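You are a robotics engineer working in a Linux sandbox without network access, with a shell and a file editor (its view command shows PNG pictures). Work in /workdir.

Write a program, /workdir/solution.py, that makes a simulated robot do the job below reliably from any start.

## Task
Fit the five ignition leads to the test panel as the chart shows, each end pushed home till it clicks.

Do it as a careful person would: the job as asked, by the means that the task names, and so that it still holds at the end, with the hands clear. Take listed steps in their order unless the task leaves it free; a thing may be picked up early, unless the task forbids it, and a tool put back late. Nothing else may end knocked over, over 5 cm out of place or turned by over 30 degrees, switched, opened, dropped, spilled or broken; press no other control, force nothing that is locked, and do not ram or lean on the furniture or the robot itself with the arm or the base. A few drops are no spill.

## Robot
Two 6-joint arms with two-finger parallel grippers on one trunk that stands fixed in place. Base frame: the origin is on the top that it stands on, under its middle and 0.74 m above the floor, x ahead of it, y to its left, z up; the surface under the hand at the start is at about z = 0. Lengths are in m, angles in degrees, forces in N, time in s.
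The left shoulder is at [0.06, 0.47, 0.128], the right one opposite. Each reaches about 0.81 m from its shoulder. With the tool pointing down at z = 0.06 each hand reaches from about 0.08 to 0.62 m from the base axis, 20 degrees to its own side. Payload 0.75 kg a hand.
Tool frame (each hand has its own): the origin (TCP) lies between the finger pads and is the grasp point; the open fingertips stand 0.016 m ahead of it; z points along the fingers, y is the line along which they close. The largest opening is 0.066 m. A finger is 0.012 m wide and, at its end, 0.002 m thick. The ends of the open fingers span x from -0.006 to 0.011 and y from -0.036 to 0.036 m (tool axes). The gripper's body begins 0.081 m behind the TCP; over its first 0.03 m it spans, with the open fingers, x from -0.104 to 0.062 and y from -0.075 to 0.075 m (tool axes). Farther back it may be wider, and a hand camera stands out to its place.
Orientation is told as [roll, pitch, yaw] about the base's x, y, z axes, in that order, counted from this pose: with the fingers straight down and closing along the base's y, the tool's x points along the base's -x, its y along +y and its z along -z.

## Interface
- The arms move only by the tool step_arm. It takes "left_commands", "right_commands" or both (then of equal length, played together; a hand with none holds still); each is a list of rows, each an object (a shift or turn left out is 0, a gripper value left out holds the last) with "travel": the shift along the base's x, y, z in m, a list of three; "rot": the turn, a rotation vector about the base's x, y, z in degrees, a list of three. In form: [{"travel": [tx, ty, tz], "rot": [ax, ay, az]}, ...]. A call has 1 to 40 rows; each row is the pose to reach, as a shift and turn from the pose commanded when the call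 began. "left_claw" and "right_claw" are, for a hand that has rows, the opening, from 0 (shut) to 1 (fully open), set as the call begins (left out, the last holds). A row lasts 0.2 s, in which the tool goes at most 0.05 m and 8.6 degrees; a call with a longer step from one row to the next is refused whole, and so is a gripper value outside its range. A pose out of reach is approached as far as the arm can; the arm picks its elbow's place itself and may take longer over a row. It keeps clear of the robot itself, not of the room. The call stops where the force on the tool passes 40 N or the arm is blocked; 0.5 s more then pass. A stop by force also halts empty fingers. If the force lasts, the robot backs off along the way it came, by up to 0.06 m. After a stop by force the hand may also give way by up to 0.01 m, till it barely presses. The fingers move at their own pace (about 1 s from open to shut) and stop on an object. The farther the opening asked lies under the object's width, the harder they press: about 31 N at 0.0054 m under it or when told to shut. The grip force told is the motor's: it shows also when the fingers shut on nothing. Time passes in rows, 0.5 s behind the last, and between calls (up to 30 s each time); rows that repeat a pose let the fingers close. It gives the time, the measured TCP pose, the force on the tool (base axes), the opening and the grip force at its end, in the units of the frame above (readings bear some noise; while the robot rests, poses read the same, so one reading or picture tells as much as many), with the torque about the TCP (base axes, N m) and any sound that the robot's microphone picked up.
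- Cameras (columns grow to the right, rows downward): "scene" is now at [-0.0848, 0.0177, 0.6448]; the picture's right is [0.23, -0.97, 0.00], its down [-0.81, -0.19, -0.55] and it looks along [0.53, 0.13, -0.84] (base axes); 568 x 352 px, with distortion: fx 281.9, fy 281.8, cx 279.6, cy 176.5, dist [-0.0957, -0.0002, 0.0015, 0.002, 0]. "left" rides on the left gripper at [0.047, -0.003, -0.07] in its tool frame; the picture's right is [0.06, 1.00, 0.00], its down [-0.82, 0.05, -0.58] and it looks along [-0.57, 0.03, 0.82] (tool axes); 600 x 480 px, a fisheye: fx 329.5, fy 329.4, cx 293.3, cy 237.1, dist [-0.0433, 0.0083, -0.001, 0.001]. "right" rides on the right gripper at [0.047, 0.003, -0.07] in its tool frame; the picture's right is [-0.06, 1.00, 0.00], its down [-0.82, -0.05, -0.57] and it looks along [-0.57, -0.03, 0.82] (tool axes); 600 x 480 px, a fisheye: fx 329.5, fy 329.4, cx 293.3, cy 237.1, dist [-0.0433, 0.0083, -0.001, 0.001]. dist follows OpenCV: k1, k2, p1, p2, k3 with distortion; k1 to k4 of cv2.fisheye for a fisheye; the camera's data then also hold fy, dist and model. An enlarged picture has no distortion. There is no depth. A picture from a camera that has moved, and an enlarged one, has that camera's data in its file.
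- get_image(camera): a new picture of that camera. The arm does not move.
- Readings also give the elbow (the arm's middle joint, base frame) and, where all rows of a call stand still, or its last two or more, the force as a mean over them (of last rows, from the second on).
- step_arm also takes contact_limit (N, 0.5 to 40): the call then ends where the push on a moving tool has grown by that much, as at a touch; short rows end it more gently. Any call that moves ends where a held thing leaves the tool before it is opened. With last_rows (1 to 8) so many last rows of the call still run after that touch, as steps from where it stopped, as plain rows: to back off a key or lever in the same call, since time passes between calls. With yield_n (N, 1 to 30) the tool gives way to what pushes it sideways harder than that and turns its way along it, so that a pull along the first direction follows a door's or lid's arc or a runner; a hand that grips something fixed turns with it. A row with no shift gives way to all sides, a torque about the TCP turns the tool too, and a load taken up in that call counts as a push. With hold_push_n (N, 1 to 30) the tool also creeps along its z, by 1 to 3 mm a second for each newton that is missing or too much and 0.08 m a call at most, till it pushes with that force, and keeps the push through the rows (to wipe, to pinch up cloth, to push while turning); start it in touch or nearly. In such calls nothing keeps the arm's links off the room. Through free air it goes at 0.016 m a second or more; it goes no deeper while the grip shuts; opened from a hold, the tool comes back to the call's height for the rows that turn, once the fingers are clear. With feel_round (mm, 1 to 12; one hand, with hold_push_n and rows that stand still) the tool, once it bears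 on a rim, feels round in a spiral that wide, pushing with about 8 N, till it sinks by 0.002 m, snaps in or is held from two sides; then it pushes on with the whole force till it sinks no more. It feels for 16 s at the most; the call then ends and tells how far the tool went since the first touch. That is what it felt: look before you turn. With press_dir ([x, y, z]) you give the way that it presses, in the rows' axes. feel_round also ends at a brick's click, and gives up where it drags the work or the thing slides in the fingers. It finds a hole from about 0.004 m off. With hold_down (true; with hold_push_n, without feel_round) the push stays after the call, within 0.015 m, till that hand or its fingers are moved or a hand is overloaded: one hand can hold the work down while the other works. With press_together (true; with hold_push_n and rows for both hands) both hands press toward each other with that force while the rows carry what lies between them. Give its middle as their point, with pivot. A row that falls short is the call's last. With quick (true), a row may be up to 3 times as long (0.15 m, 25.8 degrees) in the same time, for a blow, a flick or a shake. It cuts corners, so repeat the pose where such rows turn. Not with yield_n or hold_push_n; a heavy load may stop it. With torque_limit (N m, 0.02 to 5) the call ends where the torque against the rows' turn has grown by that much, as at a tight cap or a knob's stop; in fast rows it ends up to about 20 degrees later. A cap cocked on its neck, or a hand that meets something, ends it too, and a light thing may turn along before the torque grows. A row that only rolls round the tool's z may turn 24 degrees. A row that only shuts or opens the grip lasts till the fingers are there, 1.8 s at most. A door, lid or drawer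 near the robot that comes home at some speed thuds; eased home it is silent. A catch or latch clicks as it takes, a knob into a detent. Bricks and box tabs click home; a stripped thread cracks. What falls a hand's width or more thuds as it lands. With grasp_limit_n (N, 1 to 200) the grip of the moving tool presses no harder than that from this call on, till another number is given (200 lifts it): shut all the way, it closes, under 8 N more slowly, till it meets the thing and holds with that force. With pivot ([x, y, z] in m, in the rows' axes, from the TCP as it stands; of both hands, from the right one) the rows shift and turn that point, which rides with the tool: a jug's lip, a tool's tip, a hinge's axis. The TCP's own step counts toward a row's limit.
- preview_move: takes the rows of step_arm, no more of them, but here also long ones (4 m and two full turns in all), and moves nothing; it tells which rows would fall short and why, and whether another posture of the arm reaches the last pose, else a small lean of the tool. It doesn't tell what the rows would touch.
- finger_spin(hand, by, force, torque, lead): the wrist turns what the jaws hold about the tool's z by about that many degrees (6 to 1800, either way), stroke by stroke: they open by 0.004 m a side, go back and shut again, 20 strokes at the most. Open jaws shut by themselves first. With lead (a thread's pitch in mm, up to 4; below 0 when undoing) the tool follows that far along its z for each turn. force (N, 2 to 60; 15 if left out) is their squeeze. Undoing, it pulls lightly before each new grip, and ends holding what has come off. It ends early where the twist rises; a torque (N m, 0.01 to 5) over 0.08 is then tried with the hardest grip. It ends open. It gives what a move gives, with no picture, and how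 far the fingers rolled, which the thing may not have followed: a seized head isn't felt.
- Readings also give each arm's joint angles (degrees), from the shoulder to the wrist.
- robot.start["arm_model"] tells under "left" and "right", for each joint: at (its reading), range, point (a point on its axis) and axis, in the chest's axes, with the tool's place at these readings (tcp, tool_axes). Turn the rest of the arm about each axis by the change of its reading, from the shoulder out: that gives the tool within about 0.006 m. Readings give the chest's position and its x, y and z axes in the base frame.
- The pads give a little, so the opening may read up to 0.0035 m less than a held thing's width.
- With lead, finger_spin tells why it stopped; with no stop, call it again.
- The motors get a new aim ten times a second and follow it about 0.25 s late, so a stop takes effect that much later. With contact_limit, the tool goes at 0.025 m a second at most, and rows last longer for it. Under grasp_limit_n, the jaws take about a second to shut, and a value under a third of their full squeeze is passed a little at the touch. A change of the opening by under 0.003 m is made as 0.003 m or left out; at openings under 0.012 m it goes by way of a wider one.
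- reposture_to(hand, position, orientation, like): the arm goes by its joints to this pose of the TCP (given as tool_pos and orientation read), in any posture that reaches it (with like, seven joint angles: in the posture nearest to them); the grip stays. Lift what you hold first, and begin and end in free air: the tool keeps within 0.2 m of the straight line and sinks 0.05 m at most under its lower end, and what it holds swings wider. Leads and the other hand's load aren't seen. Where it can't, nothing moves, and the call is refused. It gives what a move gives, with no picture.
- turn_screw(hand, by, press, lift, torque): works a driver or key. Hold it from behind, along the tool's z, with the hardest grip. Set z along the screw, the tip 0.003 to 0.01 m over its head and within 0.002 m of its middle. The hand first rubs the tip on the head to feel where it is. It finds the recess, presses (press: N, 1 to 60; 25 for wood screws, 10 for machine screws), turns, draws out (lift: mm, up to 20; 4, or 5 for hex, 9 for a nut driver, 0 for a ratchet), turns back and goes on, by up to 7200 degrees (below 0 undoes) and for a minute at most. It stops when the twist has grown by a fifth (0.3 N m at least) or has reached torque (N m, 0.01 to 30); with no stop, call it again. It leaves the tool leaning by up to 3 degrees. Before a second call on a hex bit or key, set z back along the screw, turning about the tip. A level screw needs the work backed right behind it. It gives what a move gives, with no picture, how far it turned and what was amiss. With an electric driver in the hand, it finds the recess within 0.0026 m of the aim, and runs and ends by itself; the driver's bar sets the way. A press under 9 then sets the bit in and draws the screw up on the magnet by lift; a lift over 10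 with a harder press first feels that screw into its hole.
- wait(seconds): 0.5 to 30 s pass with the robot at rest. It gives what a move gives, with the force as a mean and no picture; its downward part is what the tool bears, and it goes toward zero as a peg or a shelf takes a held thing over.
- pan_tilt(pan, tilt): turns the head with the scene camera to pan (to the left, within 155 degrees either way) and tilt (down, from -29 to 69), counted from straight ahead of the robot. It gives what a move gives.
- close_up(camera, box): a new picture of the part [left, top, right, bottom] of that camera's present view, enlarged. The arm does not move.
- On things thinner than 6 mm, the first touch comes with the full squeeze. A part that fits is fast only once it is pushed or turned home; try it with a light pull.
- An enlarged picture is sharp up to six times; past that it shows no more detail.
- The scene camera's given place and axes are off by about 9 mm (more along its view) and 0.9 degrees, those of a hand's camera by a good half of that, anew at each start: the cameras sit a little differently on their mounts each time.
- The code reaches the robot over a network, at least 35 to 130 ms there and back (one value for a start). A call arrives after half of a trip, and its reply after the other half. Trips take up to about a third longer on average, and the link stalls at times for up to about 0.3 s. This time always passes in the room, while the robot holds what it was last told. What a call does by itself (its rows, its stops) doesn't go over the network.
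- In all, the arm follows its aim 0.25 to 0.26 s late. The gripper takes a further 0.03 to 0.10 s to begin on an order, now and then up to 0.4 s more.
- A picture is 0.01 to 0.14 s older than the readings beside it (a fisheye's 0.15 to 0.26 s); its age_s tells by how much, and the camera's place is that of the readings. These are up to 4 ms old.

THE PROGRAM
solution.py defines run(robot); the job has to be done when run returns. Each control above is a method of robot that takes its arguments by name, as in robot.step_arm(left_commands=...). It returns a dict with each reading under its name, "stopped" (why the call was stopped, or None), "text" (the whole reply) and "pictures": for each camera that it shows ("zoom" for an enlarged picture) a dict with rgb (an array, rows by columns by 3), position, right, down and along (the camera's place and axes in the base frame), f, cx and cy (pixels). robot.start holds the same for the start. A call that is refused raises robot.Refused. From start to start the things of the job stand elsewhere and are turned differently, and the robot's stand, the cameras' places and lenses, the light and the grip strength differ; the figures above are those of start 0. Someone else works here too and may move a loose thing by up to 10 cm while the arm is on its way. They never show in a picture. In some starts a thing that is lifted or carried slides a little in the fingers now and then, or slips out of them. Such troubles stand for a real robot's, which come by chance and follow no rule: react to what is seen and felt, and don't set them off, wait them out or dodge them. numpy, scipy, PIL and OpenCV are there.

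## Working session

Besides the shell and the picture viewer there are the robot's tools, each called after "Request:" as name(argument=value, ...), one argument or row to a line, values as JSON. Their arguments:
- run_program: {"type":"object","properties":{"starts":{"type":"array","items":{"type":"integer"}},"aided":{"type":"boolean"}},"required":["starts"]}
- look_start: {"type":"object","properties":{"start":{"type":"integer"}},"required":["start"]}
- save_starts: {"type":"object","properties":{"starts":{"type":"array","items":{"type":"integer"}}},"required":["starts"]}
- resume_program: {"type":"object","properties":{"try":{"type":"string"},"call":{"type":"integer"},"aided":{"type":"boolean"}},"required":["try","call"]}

Start 0 reads:
clock: 0.0
left_tool_pos: [0.3145, 0.1609, 0.2739]
left_orientation: [0.7, 0.6, -0.2]
left_wrist_force: [0.6, 0.5, -0.5]
left_ft_torque: [0.02, -0.01, -0.01]
left_opening: 0.066
left_finger_force: 0.0
left_joint angles: [50.6, 9.8, 0.0, 68.7, 0.0, 102.5, 50.3]
left_elbow: [0.13, 0.385, 0.4139]
right_tool_pos: [0.3207, -0.1456, 0.2738]
right_orientation: [-0.7, 0.4, 0.4]
right_wrist_force: [-0.3, 1.3, 0.4]
right_ft_torque: [0.04, 0.0, -0.02]
right_opening: 0.066
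right_finger_force: 0.1
right_joint angles: [51.2, 13.2, 0.0, 63.9, -0.1, 103.7, 50.8]
right_elbow: [0.1391, -0.372, 0.407]
chest position: [-0.0, 0.0002, 0.1282]
chest axes: [[1.0, 0.0004, 0.0], [-0.0004, 1.0, 0.0], [0.0, 0.0, 1.0]]
head pan, tilt: [13.3, 56.8]
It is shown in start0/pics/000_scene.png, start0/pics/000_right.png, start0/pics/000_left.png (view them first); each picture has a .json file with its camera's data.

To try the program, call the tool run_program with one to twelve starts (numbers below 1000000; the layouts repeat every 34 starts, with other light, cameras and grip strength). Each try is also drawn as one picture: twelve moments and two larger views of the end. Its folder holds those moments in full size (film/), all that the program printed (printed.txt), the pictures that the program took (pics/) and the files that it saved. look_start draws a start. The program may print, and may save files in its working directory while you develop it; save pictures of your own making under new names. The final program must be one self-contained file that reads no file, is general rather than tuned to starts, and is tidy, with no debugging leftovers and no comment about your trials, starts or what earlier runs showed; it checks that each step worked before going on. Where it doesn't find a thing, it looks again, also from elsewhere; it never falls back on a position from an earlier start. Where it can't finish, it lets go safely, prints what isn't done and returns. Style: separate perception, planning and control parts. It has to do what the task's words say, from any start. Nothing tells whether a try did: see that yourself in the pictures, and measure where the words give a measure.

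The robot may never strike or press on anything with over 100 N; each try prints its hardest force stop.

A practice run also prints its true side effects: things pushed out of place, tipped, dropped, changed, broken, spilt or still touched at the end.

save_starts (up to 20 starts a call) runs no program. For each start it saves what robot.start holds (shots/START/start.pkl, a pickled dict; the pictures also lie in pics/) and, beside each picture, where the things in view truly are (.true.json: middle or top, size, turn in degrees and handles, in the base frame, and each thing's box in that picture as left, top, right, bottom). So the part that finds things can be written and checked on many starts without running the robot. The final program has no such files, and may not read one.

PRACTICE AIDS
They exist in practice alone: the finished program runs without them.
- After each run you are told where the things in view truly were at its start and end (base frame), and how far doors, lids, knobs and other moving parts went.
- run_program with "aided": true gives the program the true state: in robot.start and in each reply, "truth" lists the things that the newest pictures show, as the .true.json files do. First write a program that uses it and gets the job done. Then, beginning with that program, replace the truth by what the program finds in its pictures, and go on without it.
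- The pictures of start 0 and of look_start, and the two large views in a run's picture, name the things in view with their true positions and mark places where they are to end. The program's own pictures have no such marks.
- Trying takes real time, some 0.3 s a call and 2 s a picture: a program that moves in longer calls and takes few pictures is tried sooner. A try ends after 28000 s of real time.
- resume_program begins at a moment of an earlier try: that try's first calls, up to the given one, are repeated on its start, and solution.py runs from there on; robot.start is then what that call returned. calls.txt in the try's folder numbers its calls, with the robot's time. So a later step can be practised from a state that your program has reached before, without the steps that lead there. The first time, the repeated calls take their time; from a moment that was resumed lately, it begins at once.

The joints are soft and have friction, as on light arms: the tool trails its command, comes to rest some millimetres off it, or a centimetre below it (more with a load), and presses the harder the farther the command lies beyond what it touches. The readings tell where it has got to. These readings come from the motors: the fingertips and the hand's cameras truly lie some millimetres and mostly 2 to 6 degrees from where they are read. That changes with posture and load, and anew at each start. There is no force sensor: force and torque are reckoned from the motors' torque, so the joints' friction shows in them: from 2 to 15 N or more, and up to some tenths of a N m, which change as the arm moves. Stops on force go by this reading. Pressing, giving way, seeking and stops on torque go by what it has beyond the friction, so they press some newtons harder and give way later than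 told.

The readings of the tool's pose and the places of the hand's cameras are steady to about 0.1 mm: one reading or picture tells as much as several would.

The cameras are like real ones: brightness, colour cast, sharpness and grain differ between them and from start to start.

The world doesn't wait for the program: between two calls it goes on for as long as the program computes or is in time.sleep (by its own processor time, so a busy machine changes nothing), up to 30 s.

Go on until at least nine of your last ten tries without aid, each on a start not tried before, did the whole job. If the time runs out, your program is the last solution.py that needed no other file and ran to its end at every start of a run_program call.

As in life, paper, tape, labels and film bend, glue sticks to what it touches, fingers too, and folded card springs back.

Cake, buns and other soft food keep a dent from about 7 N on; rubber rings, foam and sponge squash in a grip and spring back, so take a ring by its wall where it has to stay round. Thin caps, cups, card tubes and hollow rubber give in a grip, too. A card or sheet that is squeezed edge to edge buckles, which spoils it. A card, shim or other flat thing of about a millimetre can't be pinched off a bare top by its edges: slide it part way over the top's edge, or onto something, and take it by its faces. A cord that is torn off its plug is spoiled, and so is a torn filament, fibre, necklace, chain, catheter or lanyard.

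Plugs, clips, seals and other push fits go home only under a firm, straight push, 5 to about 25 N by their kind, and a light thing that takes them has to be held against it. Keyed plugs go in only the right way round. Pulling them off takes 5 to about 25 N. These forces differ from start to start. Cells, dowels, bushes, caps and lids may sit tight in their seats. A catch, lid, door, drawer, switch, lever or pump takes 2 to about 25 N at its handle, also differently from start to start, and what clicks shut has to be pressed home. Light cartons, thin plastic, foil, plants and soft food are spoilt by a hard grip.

```bash
cd /workdir && ls -laR . | head -50 && cat start0/pics/*.json; nproc; free -g; python3 -V; pip list 2>/dev/null
```

```text
.:
total 16
drwxr-xr-x  4 agent agent 4096 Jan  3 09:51 .
drwxr-xr-x 22 root  root  4096 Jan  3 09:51 ..
drwxr-xr-x  2 agent agent 4096 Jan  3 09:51 pics
drwxr-xr-x  3 agent agent 4096 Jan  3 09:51 start0

./pics:
total 8
drwxr-xr-x 2 agent agent 4096 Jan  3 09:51 .
drwxr-xr-x 4 agent agent 4096 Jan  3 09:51 ..

./start0:
total 12
drwxr-xr-x 3 agent agent 4096 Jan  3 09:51 .
drwxr-xr-x 4 agent agent 4096 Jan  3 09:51 ..
drwxr-xr-x 2 agent agent 4096 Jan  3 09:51 pics

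./start0/pics:
total 1064
drwxr-xr-x 2 agent agent   4096 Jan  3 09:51 .
drwxr-xr-x 3 agent agent   4096 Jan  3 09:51 ..
-rw-r--r-- 1 agent agent    270 Jan  1  1970 000_left.json
-rw-r--r-- 1 agent agent 400416 Jan  1  1970 000_left.png
-rw-r--r-- 1 agent agent    275 Jan  1  1970 000_right.json
-rw-r--r-- 1 agent agent 346197 Jan  1  1970 000_right.png
-rw-r--r-- 1 agent agent    277 Jan  1  1970 000_scene.json
-rw-r--r-- 1 agent agent 316558 Jan  1  1970 000_scene.png
{"position": [0.2663, 0.1574, 0.3447], "right": [-0.0562, 0.9983, 0.013], "down": [0.823, 0.039, 0.5667], "along": [0.5652, 0.0426, -0.8238], "f": 329.5, "cx": 293.3, "cy": 237.1, "fy": 329.4, "dist": [-0.0433, 0.0083, -0.001, 0.001], "model": "fisheye", "age_s": 0.169}{"position": [0.275, -0.1423, 0.3437], "right": [0.0524, 0.9985, -0.0123], "down": [0.8218, -0.0361, 0.5687], "along": [0.5675, -0.0398, -0.8225], "f": 329.5, "cx": 293.3, "cy": 237.1, "fy": 329.4, "dist": [-0.0433, 0.0083, -0.001, 0.001], "model": "fisheye", "age_s": 0.207}{"position": [-0.0848, 0.0177, 0.6448], "right": [0.2298, -0.9732, 0.0], "down": [-0.8142, -0.1923, -0.5478], "along": [0.5332, 0.1259, -0.8366], "f": 281.9, "cx": 279.6, "cy": 176.5, "fy": 281.8, "dist": [-0.0957, -0.0002, 0.0015, 0.002, 0], "model": "radial", "age_s": 0.021}2
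               total        used        free      shared  buff/cache   available
Mem:               3           0           3           0           0           3
Swap:              0           0           0
Python 3.13.15
```

View /workdir/start0/pics/000_scene.png

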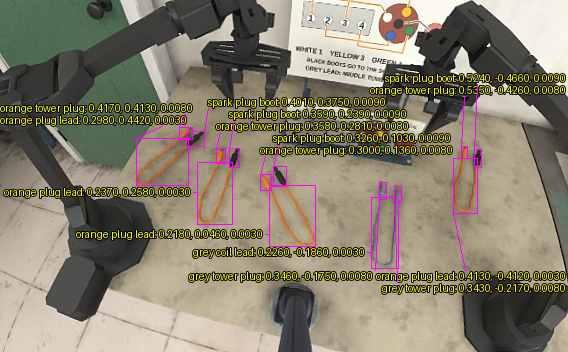

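View /workdir/start0/pics/000_left.png

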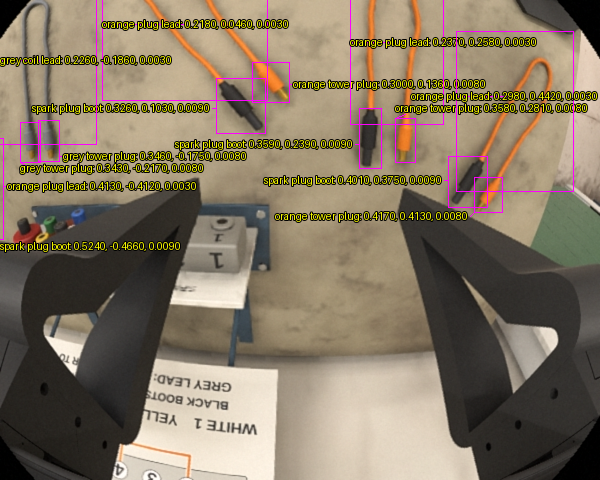

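View /workdir/start0/pics/000_right.png

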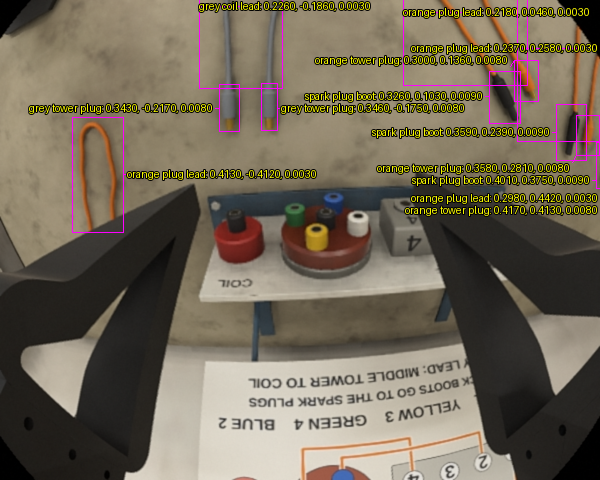

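Request:
save_starts(
  starts=[0,1,2,3,4,5,6,7,8,9,10,11,12,13,14,15,16,17,18,19],
)

```text
shots/0: start.pkl, pics/000_scene.true.json, pics/000_right.true.json, pics/000_left.true.json
shots/1: start.pkl, pics/000_scene.true.json, pics/000_right.true.json, pics/000_left.true.json
shots/2: start.pkl, pics/000_scene.true.json, pics/000_right.true.json, pics/000_left.true.json
shots/3: start.pkl, pics/000_scene.true.json, pics/000_right.true.json, pics/000_left.true.json
shots/4: start.pkl, pics/000_scene.true.json, pics/000_right.true.json, pics/000_left.true.json
shots/5: start.pkl, pics/000_scene.true.json, pics/000_right.true.json, pics/000_left.true.json
shots/6: start.pkl, pics/000_scene.true.json, pics/000_right.true.json, pics/000_left.true.json
shots/7: start.pkl, pics/000_scene.true.json, pics/000_right.true.json, pics/000_left.true.json
shots/8: start.pkl, pics/000_scene.true.json, pics/000_right.true.json, pics/000_left.true.json
shots/9: start.pkl, pics/000_scene.true.json, pics/000_right.true.json, pics/000_left.true.json
shots/10: start.pkl, pics/000_scene.true.json, pics/000_right.true.json, pics/000_left.true.json
shots/11: start.pkl, pics/000_scene.true.json, pics/000_right.true.json, pics/000_left.true.json
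shots/12: start.pkl, pics/000_scene.true.json, pics/000_right.true.json, pics/000_left.true.json
shots/13: start.pkl, pics/000_scene.true.json, pics/000_right.true.json, pics/000_left.true.json
shots/14: start.pkl, pics/000_scene.true.json, pics/000_right.true.json, pics/000_left.true.json
shots/15: start.pkl, pics/000_scene.true.json, pics/000_right.true.json, pics/000_left.true.json
shots/16: start.pkl, pics/000_scene.true.json, pics/000_right.true.json, pics/000_left.true.json
shots/17: start.pkl, pics/000_scene.true.json, pics/000_right.true.json, pics/000_left.true.json
shots/18: start.pkl, pics/000_scene.true.json, pics/000_right.true.json, pics/000_left.true.json
shots/19: start.pkl, pics/000_scene.true.json, pics/000_right.true.json, pics/000_left.true.json
```

Request:
look_start(
  start=1,
)

```text
clock: 0.0
left_tool_pos: [0.3224, 0.1433, 0.2736]
left_orientation: [0.8, 0.6, -0.2]
left_wrist_force: [0.2, 0.2, 0.1]
left_ft_torque: [0.03, 0.0, 0.02]
left_opening: 0.0661
left_finger_force: 0.0
left_joint angles: [51.2, 14.0, 0.0, 62.8, 0.0, 104.2, 50.9]
left_elbow: [0.1414, 0.3682, 0.4051]
right_tool_pos: [0.323, -0.1415, 0.2739]
right_orientation: [-0.7, 0.5, 0.3]
right_wrist_force: [0.4, -0.4, 0.3]
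right_ft_torque: [0.03, -0.02, -0.01]
right_opening: 0.0661
right_finger_force: 0.0
right_joint angles: [51.3, 14.3, 0.0, 62.3, 0.0, 104.3, 51.0]
right_elbow: [0.143, -0.3671, 0.4041]
chest position: [-0.0001, -0.0001, 0.1281]
chest axes: [[1.0, 0.0004, 0.0], [-0.0004, 1.0, 0.0], [0.0, 0.0, 1.0]]
head pan, tilt: [7.0, 56.7]
pictures: runs/002_start1/pics/000_scene.png, runs/002_start1/pics/000_right.png, runs/002_start1/pics/000_left.png
```

```bash
cd /workdir && ls -R shots/0 runs; for f in shots/0/pics/*.true.json; do echo $f; cat $f; echo; done; python3 -c "
import pickle
d=pickle.load(open('shots/0/start.pkl','rb'))
for k,v in d.items():
    if k=='pictures':
        for c,p in v.items(): print(c,{a:(b if a!='rgb' else b.shape) for a,b in p.items()})
    else: print(k,':',v)
"; python3 -c "import cv2,scipy,numpy;print(cv2.__version__,scipy.__version__,numpy.__version__)"; python3 -c "help('modules')" 2>/dev/null | head -80
```

```text
runs:
002_start1

runs/002_start1:
pics

runs/002_start1/pics:
000_left.json
000_left.png
000_right.json
000_right.png
000_scene.json
000_scene.png

shots/0:
pics
start.pkl

shots/0/pics:
000_left.json
000_left.png
000_left.true.json
000_right.json
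000_right.png
000_right.true.json
000_scene.json
000_scene.png
000_scene.true.json
shots/0/pics/000_left.true.json
{"time_s": 0.0, "things": [{"name": "orange plug lead", "centre": [0.218, 0.046, 0.003], "corners": [[0.148, 0.005, 0.003], [0.159, -0.016, 0.003], [0.299, 0.082, 0.009], [0.279, 0.12, 0.008]], "top_z": 0.009, "box": [102, -52, 267, 100]}, {"name": "orange tower plug", "centre": [0.3, 0.136, 0.008], "size": [0.015, 0.015, 0.042], "yaw": -52.0, "tilt": 90, "foot_top_z": [0.0, 0.015], "box": [252, 62, 289, 102]}, {"name": "spark plug boot", "centre": [0.326, 0.103, 0.009], "size": [0.017, 0.017, 0.058], "yaw": -52.0, "tilt": 90, "foot_top_z": [0.0, 0.017], "box": [216, 78, 265, 133]}, {"name": "orange plug lead", "centre": [0.237, 0.258, 0.003], "corners": [[0.157, 0.267, 0.003], [0.153, 0.244, 0.003], [0.324, 0.239, 0.009], [0.331, 0.281, 0.008]], "top_z": 0.009, "box": [350, -44, 443, 124]}, {"name": "orange tower plug", "centre": [0.358, 0.281, 0.008], "size": [0.015, 0.015, 0.042], "yaw": -89.0, "tilt": 90, "foot_top_z": [0.0, 0.015], "box": [395, 118, 415, 162]}, {"name": "spark plug boot", "centre": [0.359, 0.239, 0.009], "size": [0.017, 0.017, 0.058], "yaw": -89.0, "tilt": 90, "foot_top_z": [0.0, 0.017], "box": [359, 108, 381, 168]}, {"name": "orange plug lead", "centre": [0.298, 0.442, 0.003], "corners": [[0.216, 0.464, 0.003], [0.369, 0.389, 0.009], [0.392, 0.424, 0.008], [0.229, 0.483, 0.003]], "top_z": 0.009, "box": [456, 31, 573, 191]}, {"name": "orange tower plug", "centre": [0.417, 0.413, 0.008], "size": [0.015, 0.015, 0.042], "yaw": -113.0, "tilt": 90, "foot_top_z": [0.0, 0.015], "box": [474, 177, 502, 212]}, {"name": "spark plug boot", "centre": [0.401, 0.375, 0.009], "size": [0.017, 0.017, 0.058], "yaw": -113.0, "tilt": 90, "foot_top_z": [0.0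, 0.017], "box": [448, 156, 487, 207]}, {"name": "orange plug lead", "centre": [0.413, -0.412, 0.003], "corners": [[0.329, -0.401, 0.003], [0.49, -0.457, 0.009], [0.509, -0.418, 0.008], [0.34, -0.38, 0.003]], "top_z": 0.009, "box": [-38, 138, 3, 239]}, {"name": "orange tower plug", "centre": [0.535, -0.426, 0.008], "size": [0.015, 0.015, 0.042], "yaw": -106.0, "tilt": 90, "foot_top_z": [0.0, 0.015]}, {"name": "spark plug boot", "centre": [0.524, -0.466, 0.009], "size": [0.017, 0.017, 0.058], "yaw": -106.0, "tilt": 90, "foot_top_z": [0.0, 0.017], "box": [-22, 229, -13, 246]}, {"name": "grey coil lead", "centre": [0.226, -0.186, 0.003], "corners": [[0.144, -0.198, 0.003], [0.316, -0.215, 0.008], [0.319, -0.173, 0.008], [0.148, -0.162, 0.003]], "top_z": 0.008, "box": [-17, -27, 96, 144]}, {"name": "grey tower plug", "centre": [0.346, -0.175, 0.008], "size": [0.015, 0.015, 0.042], "yaw": -95.0, "tilt": 90, "foot_top_z": [0.0, 0.015], "box": [38, 120, 59, 161]}, {"name": "grey tower plug", "centre": [0.343, -0.217, 0.008], "size": [0.015, 0.015, 0.042], "yaw": -95.0, "tilt": 90, "foot_top_z": [0.0, 0.015], "box": [20, 122, 40, 162]}]}
shots/0/pics/000_right.true.json
{"time_s": 0.0, "things": [{"name": "orange plug lead", "centre": [0.218, 0.046, 0.003], "corners": [[0.148, 0.005, 0.003], [0.159, -0.016, 0.003], [0.299, 0.082, 0.009], [0.279, 0.12, 0.008]], "top_z": 0.009, "box": [403, -66, 527, 85]}, {"name": "orange tower plug", "centre": [0.3, 0.136, 0.008], "size": [0.015, 0.015, 0.042], "yaw": -52.0, "tilt": 90, "foot_top_z": [0.0, 0.015], "box": [514, 60, 538, 101]}, {"name": "spark plug boot", "centre": [0.326, 0.103, 0.009], "size": [0.017, 0.017, 0.058], "yaw": -52.0, "tilt": 90, "foot_top_z": [0.0, 0.017], "box": [489, 71, 520, 123]}, {"name": "orange plug lead", "centre":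 [0.237, 0.258, 0.003], "corners": [[0.157, 0.267, 0.003], [0.153, 0.244, 0.003], [0.324, 0.239, 0.009], [0.331, 0.281, 0.008]], "top_z": 0.009, "box": [517, -40, 638, 141]}, {"name": "orange tower plug", "centre": [0.358, 0.281, 0.008], "size": [0.015, 0.015, 0.042], "yaw": -89.0, "tilt": 90, "foot_top_z": [0.0, 0.015], "box": [576, 115, 599, 155]}, {"name": "spark plug boot", "centre": [0.359, 0.239, 0.009], "size": [0.017, 0.017, 0.058], "yaw": -89.0, "tilt": 90, "foot_top_z": [0.0, 0.017], "box": [556, 104, 586, 160]}, {"name": "orange plug lead", "centre": [0.298, 0.442, 0.003], "corners": [[0.216, 0.464, 0.003], [0.369, 0.389, 0.009], [0.392, 0.424, 0.008], [0.229, 0.483, 0.003]], "top_z": 0.009, "box": [604, 87, 648, 173]}, {"name": "orange tower plug", "centre": [0.417, 0.413, 0.008], "size": [0.015, 0.015, 0.042], "yaw": -113.0, "tilt": 90, "foot_top_z": [0.0, 0.015], "box": [609, 159, 629, 191]}, {"name": "spark plug boot", "centre": [0.401, 0.375, 0.009], "size": [0.017, 0.017, 0.058], "yaw": -113.0, "tilt": 90, "foot_top_z": [0.0, 0.017], "box": [596, 142, 626, 188]}, {"name": "orange plug lead", "centre": [0.413, -0.412, 0.003], "corners": [[0.329, -0.401, 0.003], [0.49, -0.457, 0.009], [0.509, -0.418, 0.008], [0.34, -0.38, 0.003]], "top_z": 0.009, "box": [72, 117, 123, 232]}, {"name": "orange tower plug", "centre": [0.535, -0.426, 0.008], "size": [0.015, 0.015, 0.042], "yaw": -106.0, "tilt": 90, "foot_top_z": [0.0, 0.015]}, {"name": "spark plug boot", "centre": [0.524, -0.466, 0.009], "size": [0.017, 0.017, 0.058], "yaw": -106.0, "tilt": 90, "foot_top_z": [0.0, 0.017]}, {"name": "grey coil lead", "centre": [0.226, -0.186, 0.003], "corners": [[0.144, -0.198, 0.003], [0.316, -0.215, 0.008], [0.319, -0.173, 0.008], [0.148, -0.162, 0.003]], "top_z": 0.008, "box":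 [199, -75, 282, 88]}, {"name": "grey tower plug", "centre": [0.346, -0.175, 0.008], "size": [0.015, 0.015, 0.042], "yaw": -95.0, "tilt": 90, "foot_top_z": [0.0, 0.015], "box": [261, 83, 277, 130]}, {"name": "grey tower plug", "centre": [0.343, -0.217, 0.008], "size": [0.015, 0.015, 0.042], "yaw": -95.0, "tilt": 90, "foot_top_z": [0.0, 0.015], "box": [219, 84, 239, 131]}]}
shots/0/pics/000_scene.true.json
{"time_s": 0.0, "things": [{"name": "orange plug lead", "centre": [0.218, 0.046, 0.003], "corners": [[0.148, 0.005, 0.003], [0.159, -0.016, 0.003], [0.299, 0.082, 0.009], [0.279, 0.12, 0.008]], "top_z": 0.009, "box": [269, 185, 315, 246]}, {"name": "orange tower plug", "centre": [0.3, 0.136, 0.008], "size": [0.015, 0.015, 0.042], "yaw": -52.0, "tilt": 90, "foot_top_z": [0.0, 0.015], "box": [260, 174, 271, 190]}, {"name": "spark plug boot", "centre": [0.326, 0.103, 0.009], "size": [0.017, 0.017, 0.058], "yaw": -52.0, "tilt": 90, "foot_top_z": [0.0, 0.017], "box": [273, 166, 286, 186]}, {"name": "orange plug lead", "centre": [0.237, 0.258, 0.003], "corners": [[0.157, 0.267, 0.003], [0.153, 0.244, 0.003], [0.324, 0.239, 0.009], [0.331, 0.281, 0.008]], "top_z": 0.009, "box": [197, 162, 232, 224]}, {"name": "orange tower plug", "centre": [0.358, 0.281, 0.008], "size": [0.015, 0.015, 0.042], "yaw": -89.0, "tilt": 90, "foot_top_z": [0.0, 0.015], "box": [216, 148, 225, 163]}, {"name": "spark plug boot", "centre": [0.359, 0.239, 0.009], "size": [0.017, 0.017, 0.058], "yaw": -89.0, "tilt": 90, "foot_top_z": [0.0, 0.017], "box": [229, 148, 239, 167]}, {"name": "orange plug lead", "centre": [0.298, 0.442, 0.003], "corners": [[0.216, 0.464, 0.003], [0.369, 0.389, 0.009], [0.392, 0.424, 0.008], [0.229, 0.483, 0.003]], "top_z": 0.009, "box": [136, 138, 188, 185]}, {"name": "orange tower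 plug", "centre": [0.417, 0.413, 0.008], "size": [0.015, 0.015, 0.042], "yaw": -113.0, "tilt": 90, "foot_top_z": [0.0, 0.015], "box": [179, 127, 192, 139]}, {"name": "spark plug boot", "centre": [0.401, 0.375, 0.009], "size": [0.017, 0.017, 0.058], "yaw": -113.0, "tilt": 90, "foot_top_z": [0.0, 0.017], "box": [186, 131, 204, 146]}, {"name": "orange plug lead", "centre": [0.413, -0.412, 0.003], "corners": [[0.329, -0.401, 0.003], [0.49, -0.457, 0.009], [0.509, -0.418, 0.008], [0.34, -0.38, 0.003]], "top_z": 0.009, "box": [453, 158, 477, 213]}, {"name": "orange tower plug", "centre": [0.535, -0.426, 0.008], "size": [0.015, 0.015, 0.042], "yaw": -106.0, "tilt": 90, "foot_top_z": [0.0, 0.015], "box": [461, 146, 467, 158]}, {"name": "spark plug boot", "centre": [0.524, -0.466, 0.009], "size": [0.017, 0.017, 0.058], "yaw": -106.0, "tilt": 90, "foot_top_z": [0.0, 0.017], "box": [474, 149, 481, 167]}, {"name": "grey coil lead", "centre": [0.226, -0.186, 0.003], "corners": [[0.144, -0.198, 0.003], [0.316, -0.215, 0.008], [0.319, -0.173, 0.008], [0.148, -0.162, 0.003]], "top_z": 0.008, "box": [371, 197, 398, 268]}, {"name": "grey tower plug", "centre": [0.346, -0.175, 0.008], "size": [0.015, 0.015, 0.042], "yaw": -95.0, "tilt": 90, "foot_top_z": [0.0, 0.015], "box": [379, 182, 386, 199]}, {"name": "grey tower plug", "centre": [0.343, -0.217, 0.008], "size": [0.015, 0.015, 0.042], "yaw": -95.0, "tilt": 90, "foot_top_z": [0.0, 0.015], "box": [394, 186, 401, 202]}]}
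stopped : None
text : clock: 0.0
left_tool_pos: [0.3145, 0.1609, 0.2739]
left_orientation: [0.7, 0.6, -0.2]
left_wrist_force: [0.6, 0.5, -0.5]
left_ft_torque: [0.02, -0.01, -0.01]
left_opening: 0.066
left_finger_force: 0.0
left_joint angles: [50.6, 9.8, 0.0, 68.7, 0.0, 102.5, 50.3]
left_elbow: [0.13, 0.385, 0.4139]
right_tool_pos: [0.3207, -0.1456, 0.2738]
right_orientation: [-0.7, 0.4, 0.4]
right_wrist_force: [-0.3, 1.3, 0.4]
right_ft_torque: [0.04, 0.0, -0.02]
right_opening: 0.066
right_finger_force: 0.1
right_joint angles: [51.2, 13.2, 0.0, 63.9, -0.1, 103.7, 50.8]
right_elbow: [0.1391, -0.372, 0.407]
chest position: [-0.0, 0.0002, 0.1282]
chest axes: [[1.0, 0.0004, 0.0], [-0.0004, 1.0, 0.0], [0.0, 0.0, 1.0]]
head pan, tilt: [13.3, 56.8]
clock : 0.0
left_tool_pos : [0.3145, 0.1609, 0.2739]
left_orientation : [0.7, 0.6, -0.2]
left_wrist_force : [0.6, 0.5, -0.5]
left_ft_torque : [0.02, -0.01, -0.01]
left_opening : 0.066
left_finger_force : 0.0
left_joint angles : [50.6, 9.8, 0.0, 68.7, 0.0, 102.5, 50.3]
left_elbow : [0.13, 0.385, 0.4139]
right_tool_pos : [0.3207, -0.1456, 0.2738]
right_orientation : [-0.7, 0.4, 0.4]
right_wrist_force : [-0.3, 1.3, 0.4]
right_ft_torque : [0.04, 0.0, -0.02]
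right_opening : 0.066
right_finger_force : 0.1
right_joint angles : [51.2, 13.2, 0.0, 63.9, -0.1, 103.7, 50.8]
right_elbow : [0.1391, -0.372, 0.407]
chest position : [-0.0, 0.0002, 0.1282]
chest axes : [[1.0, 0.0004, 0.0], [-0.0004, 1.0, 0.0], [0.0, 0.0, 1.0]]
head pan, tilt : [13.3, 56.8]
scene {'position': array([-0.0848,  0.0177,  0.6448]), 'right': array([ 0.2298, -0.9732,  0.    ]), 'down': array([-0.8142, -0.1923, -0.5478]), 'along': array([ 0.5332,  0.1259, -0.8366]), 'f': 281.9, 'cx': 279.6, 'cy': 176.5, 'fy': 281.8, 'dist': array([-0.0957, -0.0002,  0.0015,  0.002 ,  0.    ]), 'model': 'radial', 'age_s': 0.021, 'rgb': (352, 568, 3)}
right {'position': array([ 0.275 , -0.1423,  0.3437]), 'right': array([ 0.0524,  0.9985, -0.0123]), 'down': array([ 0.8218, -0.0361,  0.5687]), 'along': array([ 0.5675, -0.0398, -0.8225]), 'f': 329.5, 'cx': 293.3, 'cy': 237.1, 'fy': 329.4, 'dist': array([-0.0433,  0.0083, -0.001 ,  0.001 ]), 'model': 'fisheye', 'age_s': 0.207, 'rgb': (480, 600, 3)}
left {'position': array([0.2663, 0.1574, 0.3447]), 'right': array([-0.0562,  0.9983,  0.013 ]), 'down': array([0.823 , 0.039 , 0.5667]), 'along': array([ 0.5652,  0.0426, -0.8238]), 'f': 329.5, 'cx': 293.3, 'cy': 237.1, 'fy': 329.4, 'dist': array([-0.0433,  0.0083, -0.001 ,  0.001 ]), 'model': 'fisheye', 'age_s': 0.169, 'rgb': (480, 600, 3)}
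arm_model : {'left': {'at': [50.55, 9.79, 0.0, 68.69, 0.01, 102.46, 50.28], 'range': [[-175.0, 175.0], [-104.0, 70.0], [0.0, 0.0], [2.0, 178.0], [-175.0, 175.0], [-105.0, 126.0], [-175.0, 175.0]], 'point': [[0.06, 0.47, -0.048], [0.06, 0.47, 0.0], [0.06, 0.47, 0.0], [0.1297, 0.3853, 0.2855], [0.2542, 0.234, 0.3255], [0.3165, 0.1583, 0.3454], [0.3154, 0.1596, 0.2407]], 'axis': [[0.0, 0.0, -1.0], [0.7722, 0.6353, 0.0], [0.0, 0.0, 0.0], [0.7722, 0.6353, 0.0], [-0.6226, 0.7567, -0.1996], [0.7723, 0.6353, -0.0002], [0.0106, -0.0126, 0.9999]], 'slides': [False, False, False, False, False, False, False], 'tcp': [0.3144, 0.1608, 0.1457], 'tool_axes': [[-0.9999, 0.004, 0.0099], [0.0041, 0.9999, 0.0126], [-0.0098, 0.0126, -0.9999]]}, 'right': {'at': [51.22, 13.16, 0.0, 63.91, -0.06, 103.74, 50.78], 'range': [[-175.0, 175.0], [-104.0, 70.0], [0.0, 0.0], [2.0, 178.0], [-175.0, 175.0], [-105.0, 126.0], [-175.0, 175.0]], 'point': [[0.06, -0.47, -0.048], [0.06, -0.47, 0.0], [0.06, -0.47, 0.0], [0.1391, -0.3716, 0.2786], [0.2612, -0.2196, 0.3234], [0.3222, -0.1437, 0.3457], [0.3214, -0.1449, 0.241]], 'axis': [[0.0, 0.0, 1.0], [-0.7795, 0.6264, 0.0], [0.0, 0.0, 0.0], [-0.7795, 0.6264, 0.0], [0.6105, 0.7597, 0.2238], [-0.7794, 0.6266, -0.001], [-0.008, -0.0115, -0.9999]], 'slides': [False, False, False, False, False, False, False], 'tcp': [0.3207, -0.146, 0.146], 'tool_axes': [[-1.0, -0.0066, 0.0073], [-0.0066, 0.9999, -0.0115], [-0.0072, -0.0115, -0.9999]]}}
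4.12.0 1.16.1 2.3.5

Please wait a moment while I gather a list of all available modules...

OpenGL              _stat               fcntl               readline
PIL                 _statistics         filecmp             reprlib
__future__          _string             fileinput           resource
__hello__           _strptime           fnmatch             rlcompleter
__phello__          _struct             fractions           robot_link
_abc                _suggestions        fsspec              runpy
_aix_support        _symtable           ftplib              sched
_android_support    _sysconfig          functools           scipy
_apple_support      _sysconfigdata__linux_x86_64-linux-gnu gc                  secrets
_ast                _testbuffer         genericpath         select
_asyncio            _testcapi           getopt              selectors
_bisect             _testclinic         getpass             shelve
_blake2             _testclinic_limited gettext             shlex
_bz2                _testexternalinspection glfw                shutil
_codecs             _testimportmultiple glob                signal
_codecs_cn          _testinternalcapi   graphlib            site
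_codecs_hk          _testlimitedcapi    grp                 smtplib
_codecs_iso2022     _testmultiphase     gzip                socket
_codecs_jp          _testsinglephase    hashlib             socketserver
_codecs_kr          _thread             heapq               sqlite3
_codecs_tw          _threading_local    hmac                sre_compile
_collections        _tokenize           html                sre_constants
_collections_abc    _tracemalloc        http                sre_parse
_colorize           _typing             idlelib             ssl
_compat_pickle      _uuid               imaplib             stat
_compression        _warnings           importlib           statistics
_contextvars        _weakref            importlib_resources string
_csv                _weakrefset         inspect             stringprep
_ctypes             _xxtestfuzz         io                  struct
_ctypes_test        _zoneinfo           ipaddress           subprocess
_curses             abc                 itertools           symtable
_curses_panel       absl                json                sys
_datetime           antigravity         keyword             sysconfig
_dbm                argparse            linecache           syslog
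_decimal            array               locale              tabnanny
_elementtree        ast                 logging             tarfile
_functools          asyncio             lzma                tempfile
_gdbm               atexit              mailbox             termios
_hashlib            base64              marshal             test
_heapq              bdb                 math                textwrap
_imp                binascii            mimetypes           this
_interpchannels     bisect              mmap                threading
_interpqueues       builtins            modulefinder        time
_interpreters       bz2                 mujoco              timeit
_io                 cProfile            multiprocessing     tkinter
_ios_support        calendar            netrc               token
_json               cmath               ntpath              tokenize
_locale             cmd                 nturl2path          tomllib
_lsprof             code                numbers             trace
_lzma               codecs              numpy               traceback
_markupbase         codeop              opcode              tracemalloc
_md5                collections         operator            tty
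_multibytecodec     colorsys            optparse            turtle
_multiprocessing    compileall          os                  turtledemo
_opcode             concurrent          pathlib             types
_opcode_metadata    configparser        pdb                 typing
_operator           contextlib          pickle              typing_extensions
_osx_support        contextvars         pickletools         unicodedata
_pickle             copy                pkgutil             unittest
_posixshmem         copyreg             platform            urllib
_posixsubprocess    csv                 plistlib            uuid
_py_abc             ctypes              poplib              venv
_pydatetime         curses              posix               warnings
_pydecimal          cv2                 posixpath           wave
_pyio               dataclasses         pprint              weakref
_pylong             datetime            profile             webbrowser
_pyrepl             dbm                 pstats              wsgiref
_queue              decimal             pty                 xml
_random             difflib             pwd                 xmlrpc
_sha1               dis                 py_compile          xxlimited
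_sha2               doctest             pyclbr              xxlimited_35
_sha3               email               pydoc               xxsubtype
_signal             encodings           pydoc_data          zipapp
_sitebuiltins       ensurepip           pyexpat             zipfile
_socket             enum                queue               zipimport
_sqlite3            errno               quopri              zipp
_sre                etils               random              zlib
```

View /workdir/runs/002_start1/pics/000_scene.png

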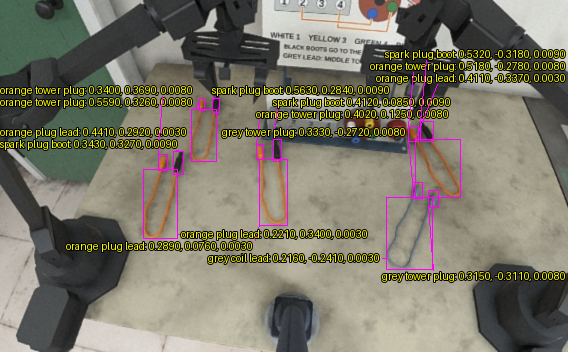

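Request:
save_starts(
  starts=[20,21,22,23,24,25,26,27,28,29,30,31,32,33],
)

```text
shots/20: start.pkl, pics/000_scene.true.json, pics/000_right.true.json, pics/000_left.true.json
shots/21: start.pkl, pics/000_scene.true.json, pics/000_right.true.json, pics/000_left.true.json
shots/22: start.pkl, pics/000_scene.true.json, pics/000_right.true.json, pics/000_left.true.json
shots/23: start.pkl, pics/000_scene.true.json, pics/000_right.true.json, pics/000_left.true.json
shots/24: start.pkl, pics/000_scene.true.json, pics/000_right.true.json, pics/000_left.true.json
shots/25: start.pkl, pics/000_scene.true.json, pics/000_right.true.json, pics/000_left.true.json
shots/26: start.pkl, pics/000_scene.true.json, pics/000_right.true.json, pics/000_left.true.json
shots/27: start.pkl, pics/000_scene.true.json, pics/000_right.true.json, pics/000_left.true.json
shots/28: start.pkl, pics/000_scene.true.json, pics/000_right.true.json, pics/000_left.true.json
shots/29: start.pkl, pics/000_scene.true.json, pics/000_right.true.json, pics/000_left.true.json
shots/30: start.pkl, pics/000_scene.true.json, pics/000_right.true.json, pics/000_left.true.json
shots/31: start.pkl, pics/000_scene.true.json, pics/000_right.true.json, pics/000_left.true.json
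shots/32: start.pkl, pics/000_scene.true.json, pics/000_right.true.json, pics/000_left.true.json
shots/33: start.pkl, pics/000_scene.true.json, pics/000_right.true.json, pics/000_left.true.json
```

```bash
cd /workdir && mkdir -p dev view && cat > dev/mont.py <<'EOF'
import sys, cv2, numpy as np
def montage(files, cols, out, scale=1.0, labels=None):
    ims=[cv2.imread(f) if isinstance(f,str) else f for f in files]
    h=max(i.shape[0] for i in ims); w=max(i.shape[1] for i in ims)
    rows=(len(ims)+cols-1)//cols
    M=np.zeros((rows*h,cols*w,3),np.uint8)
    for k,i in enumerate(ims):
        i=i.copy()
        if labels: cv2.putText(i,str(labels[k]),(5,20),0,0.6,(0,0,255),2)
        M[k//cols*h:k//cols*h+i.shape[0],k%cols*w:k%cols*w+i.shape[1]]=i
    if scale!=1: M=cv2.resize(M,None,fx=scale,fy=scale,interpolation=cv2.INTER_AREA if scale<1 else cv2.INTER_CUBIC)
    cv2.imwrite(out,M)
if __name__=='__main__':
    montage(sys.argv[4:],int(sys.argv[2]),sys.argv[1],float(sys.argv[3]),[f.split('/')[-1][:-4] for f in sys.argv[4:]])
EOF
python3 -c "
import sys; sys.path.insert(0,'dev')
from mont import *
montage([f'shots/{i}/pics/000_scene.png' for i in range(12)],3,'view/m1.png',1,list(range(12)))
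montage([f'shots/{i}/pics/000_right.png' for i in range(9)],3,'view/m2.png',1,list(range(9)))
"
```

```text
(no output)
```

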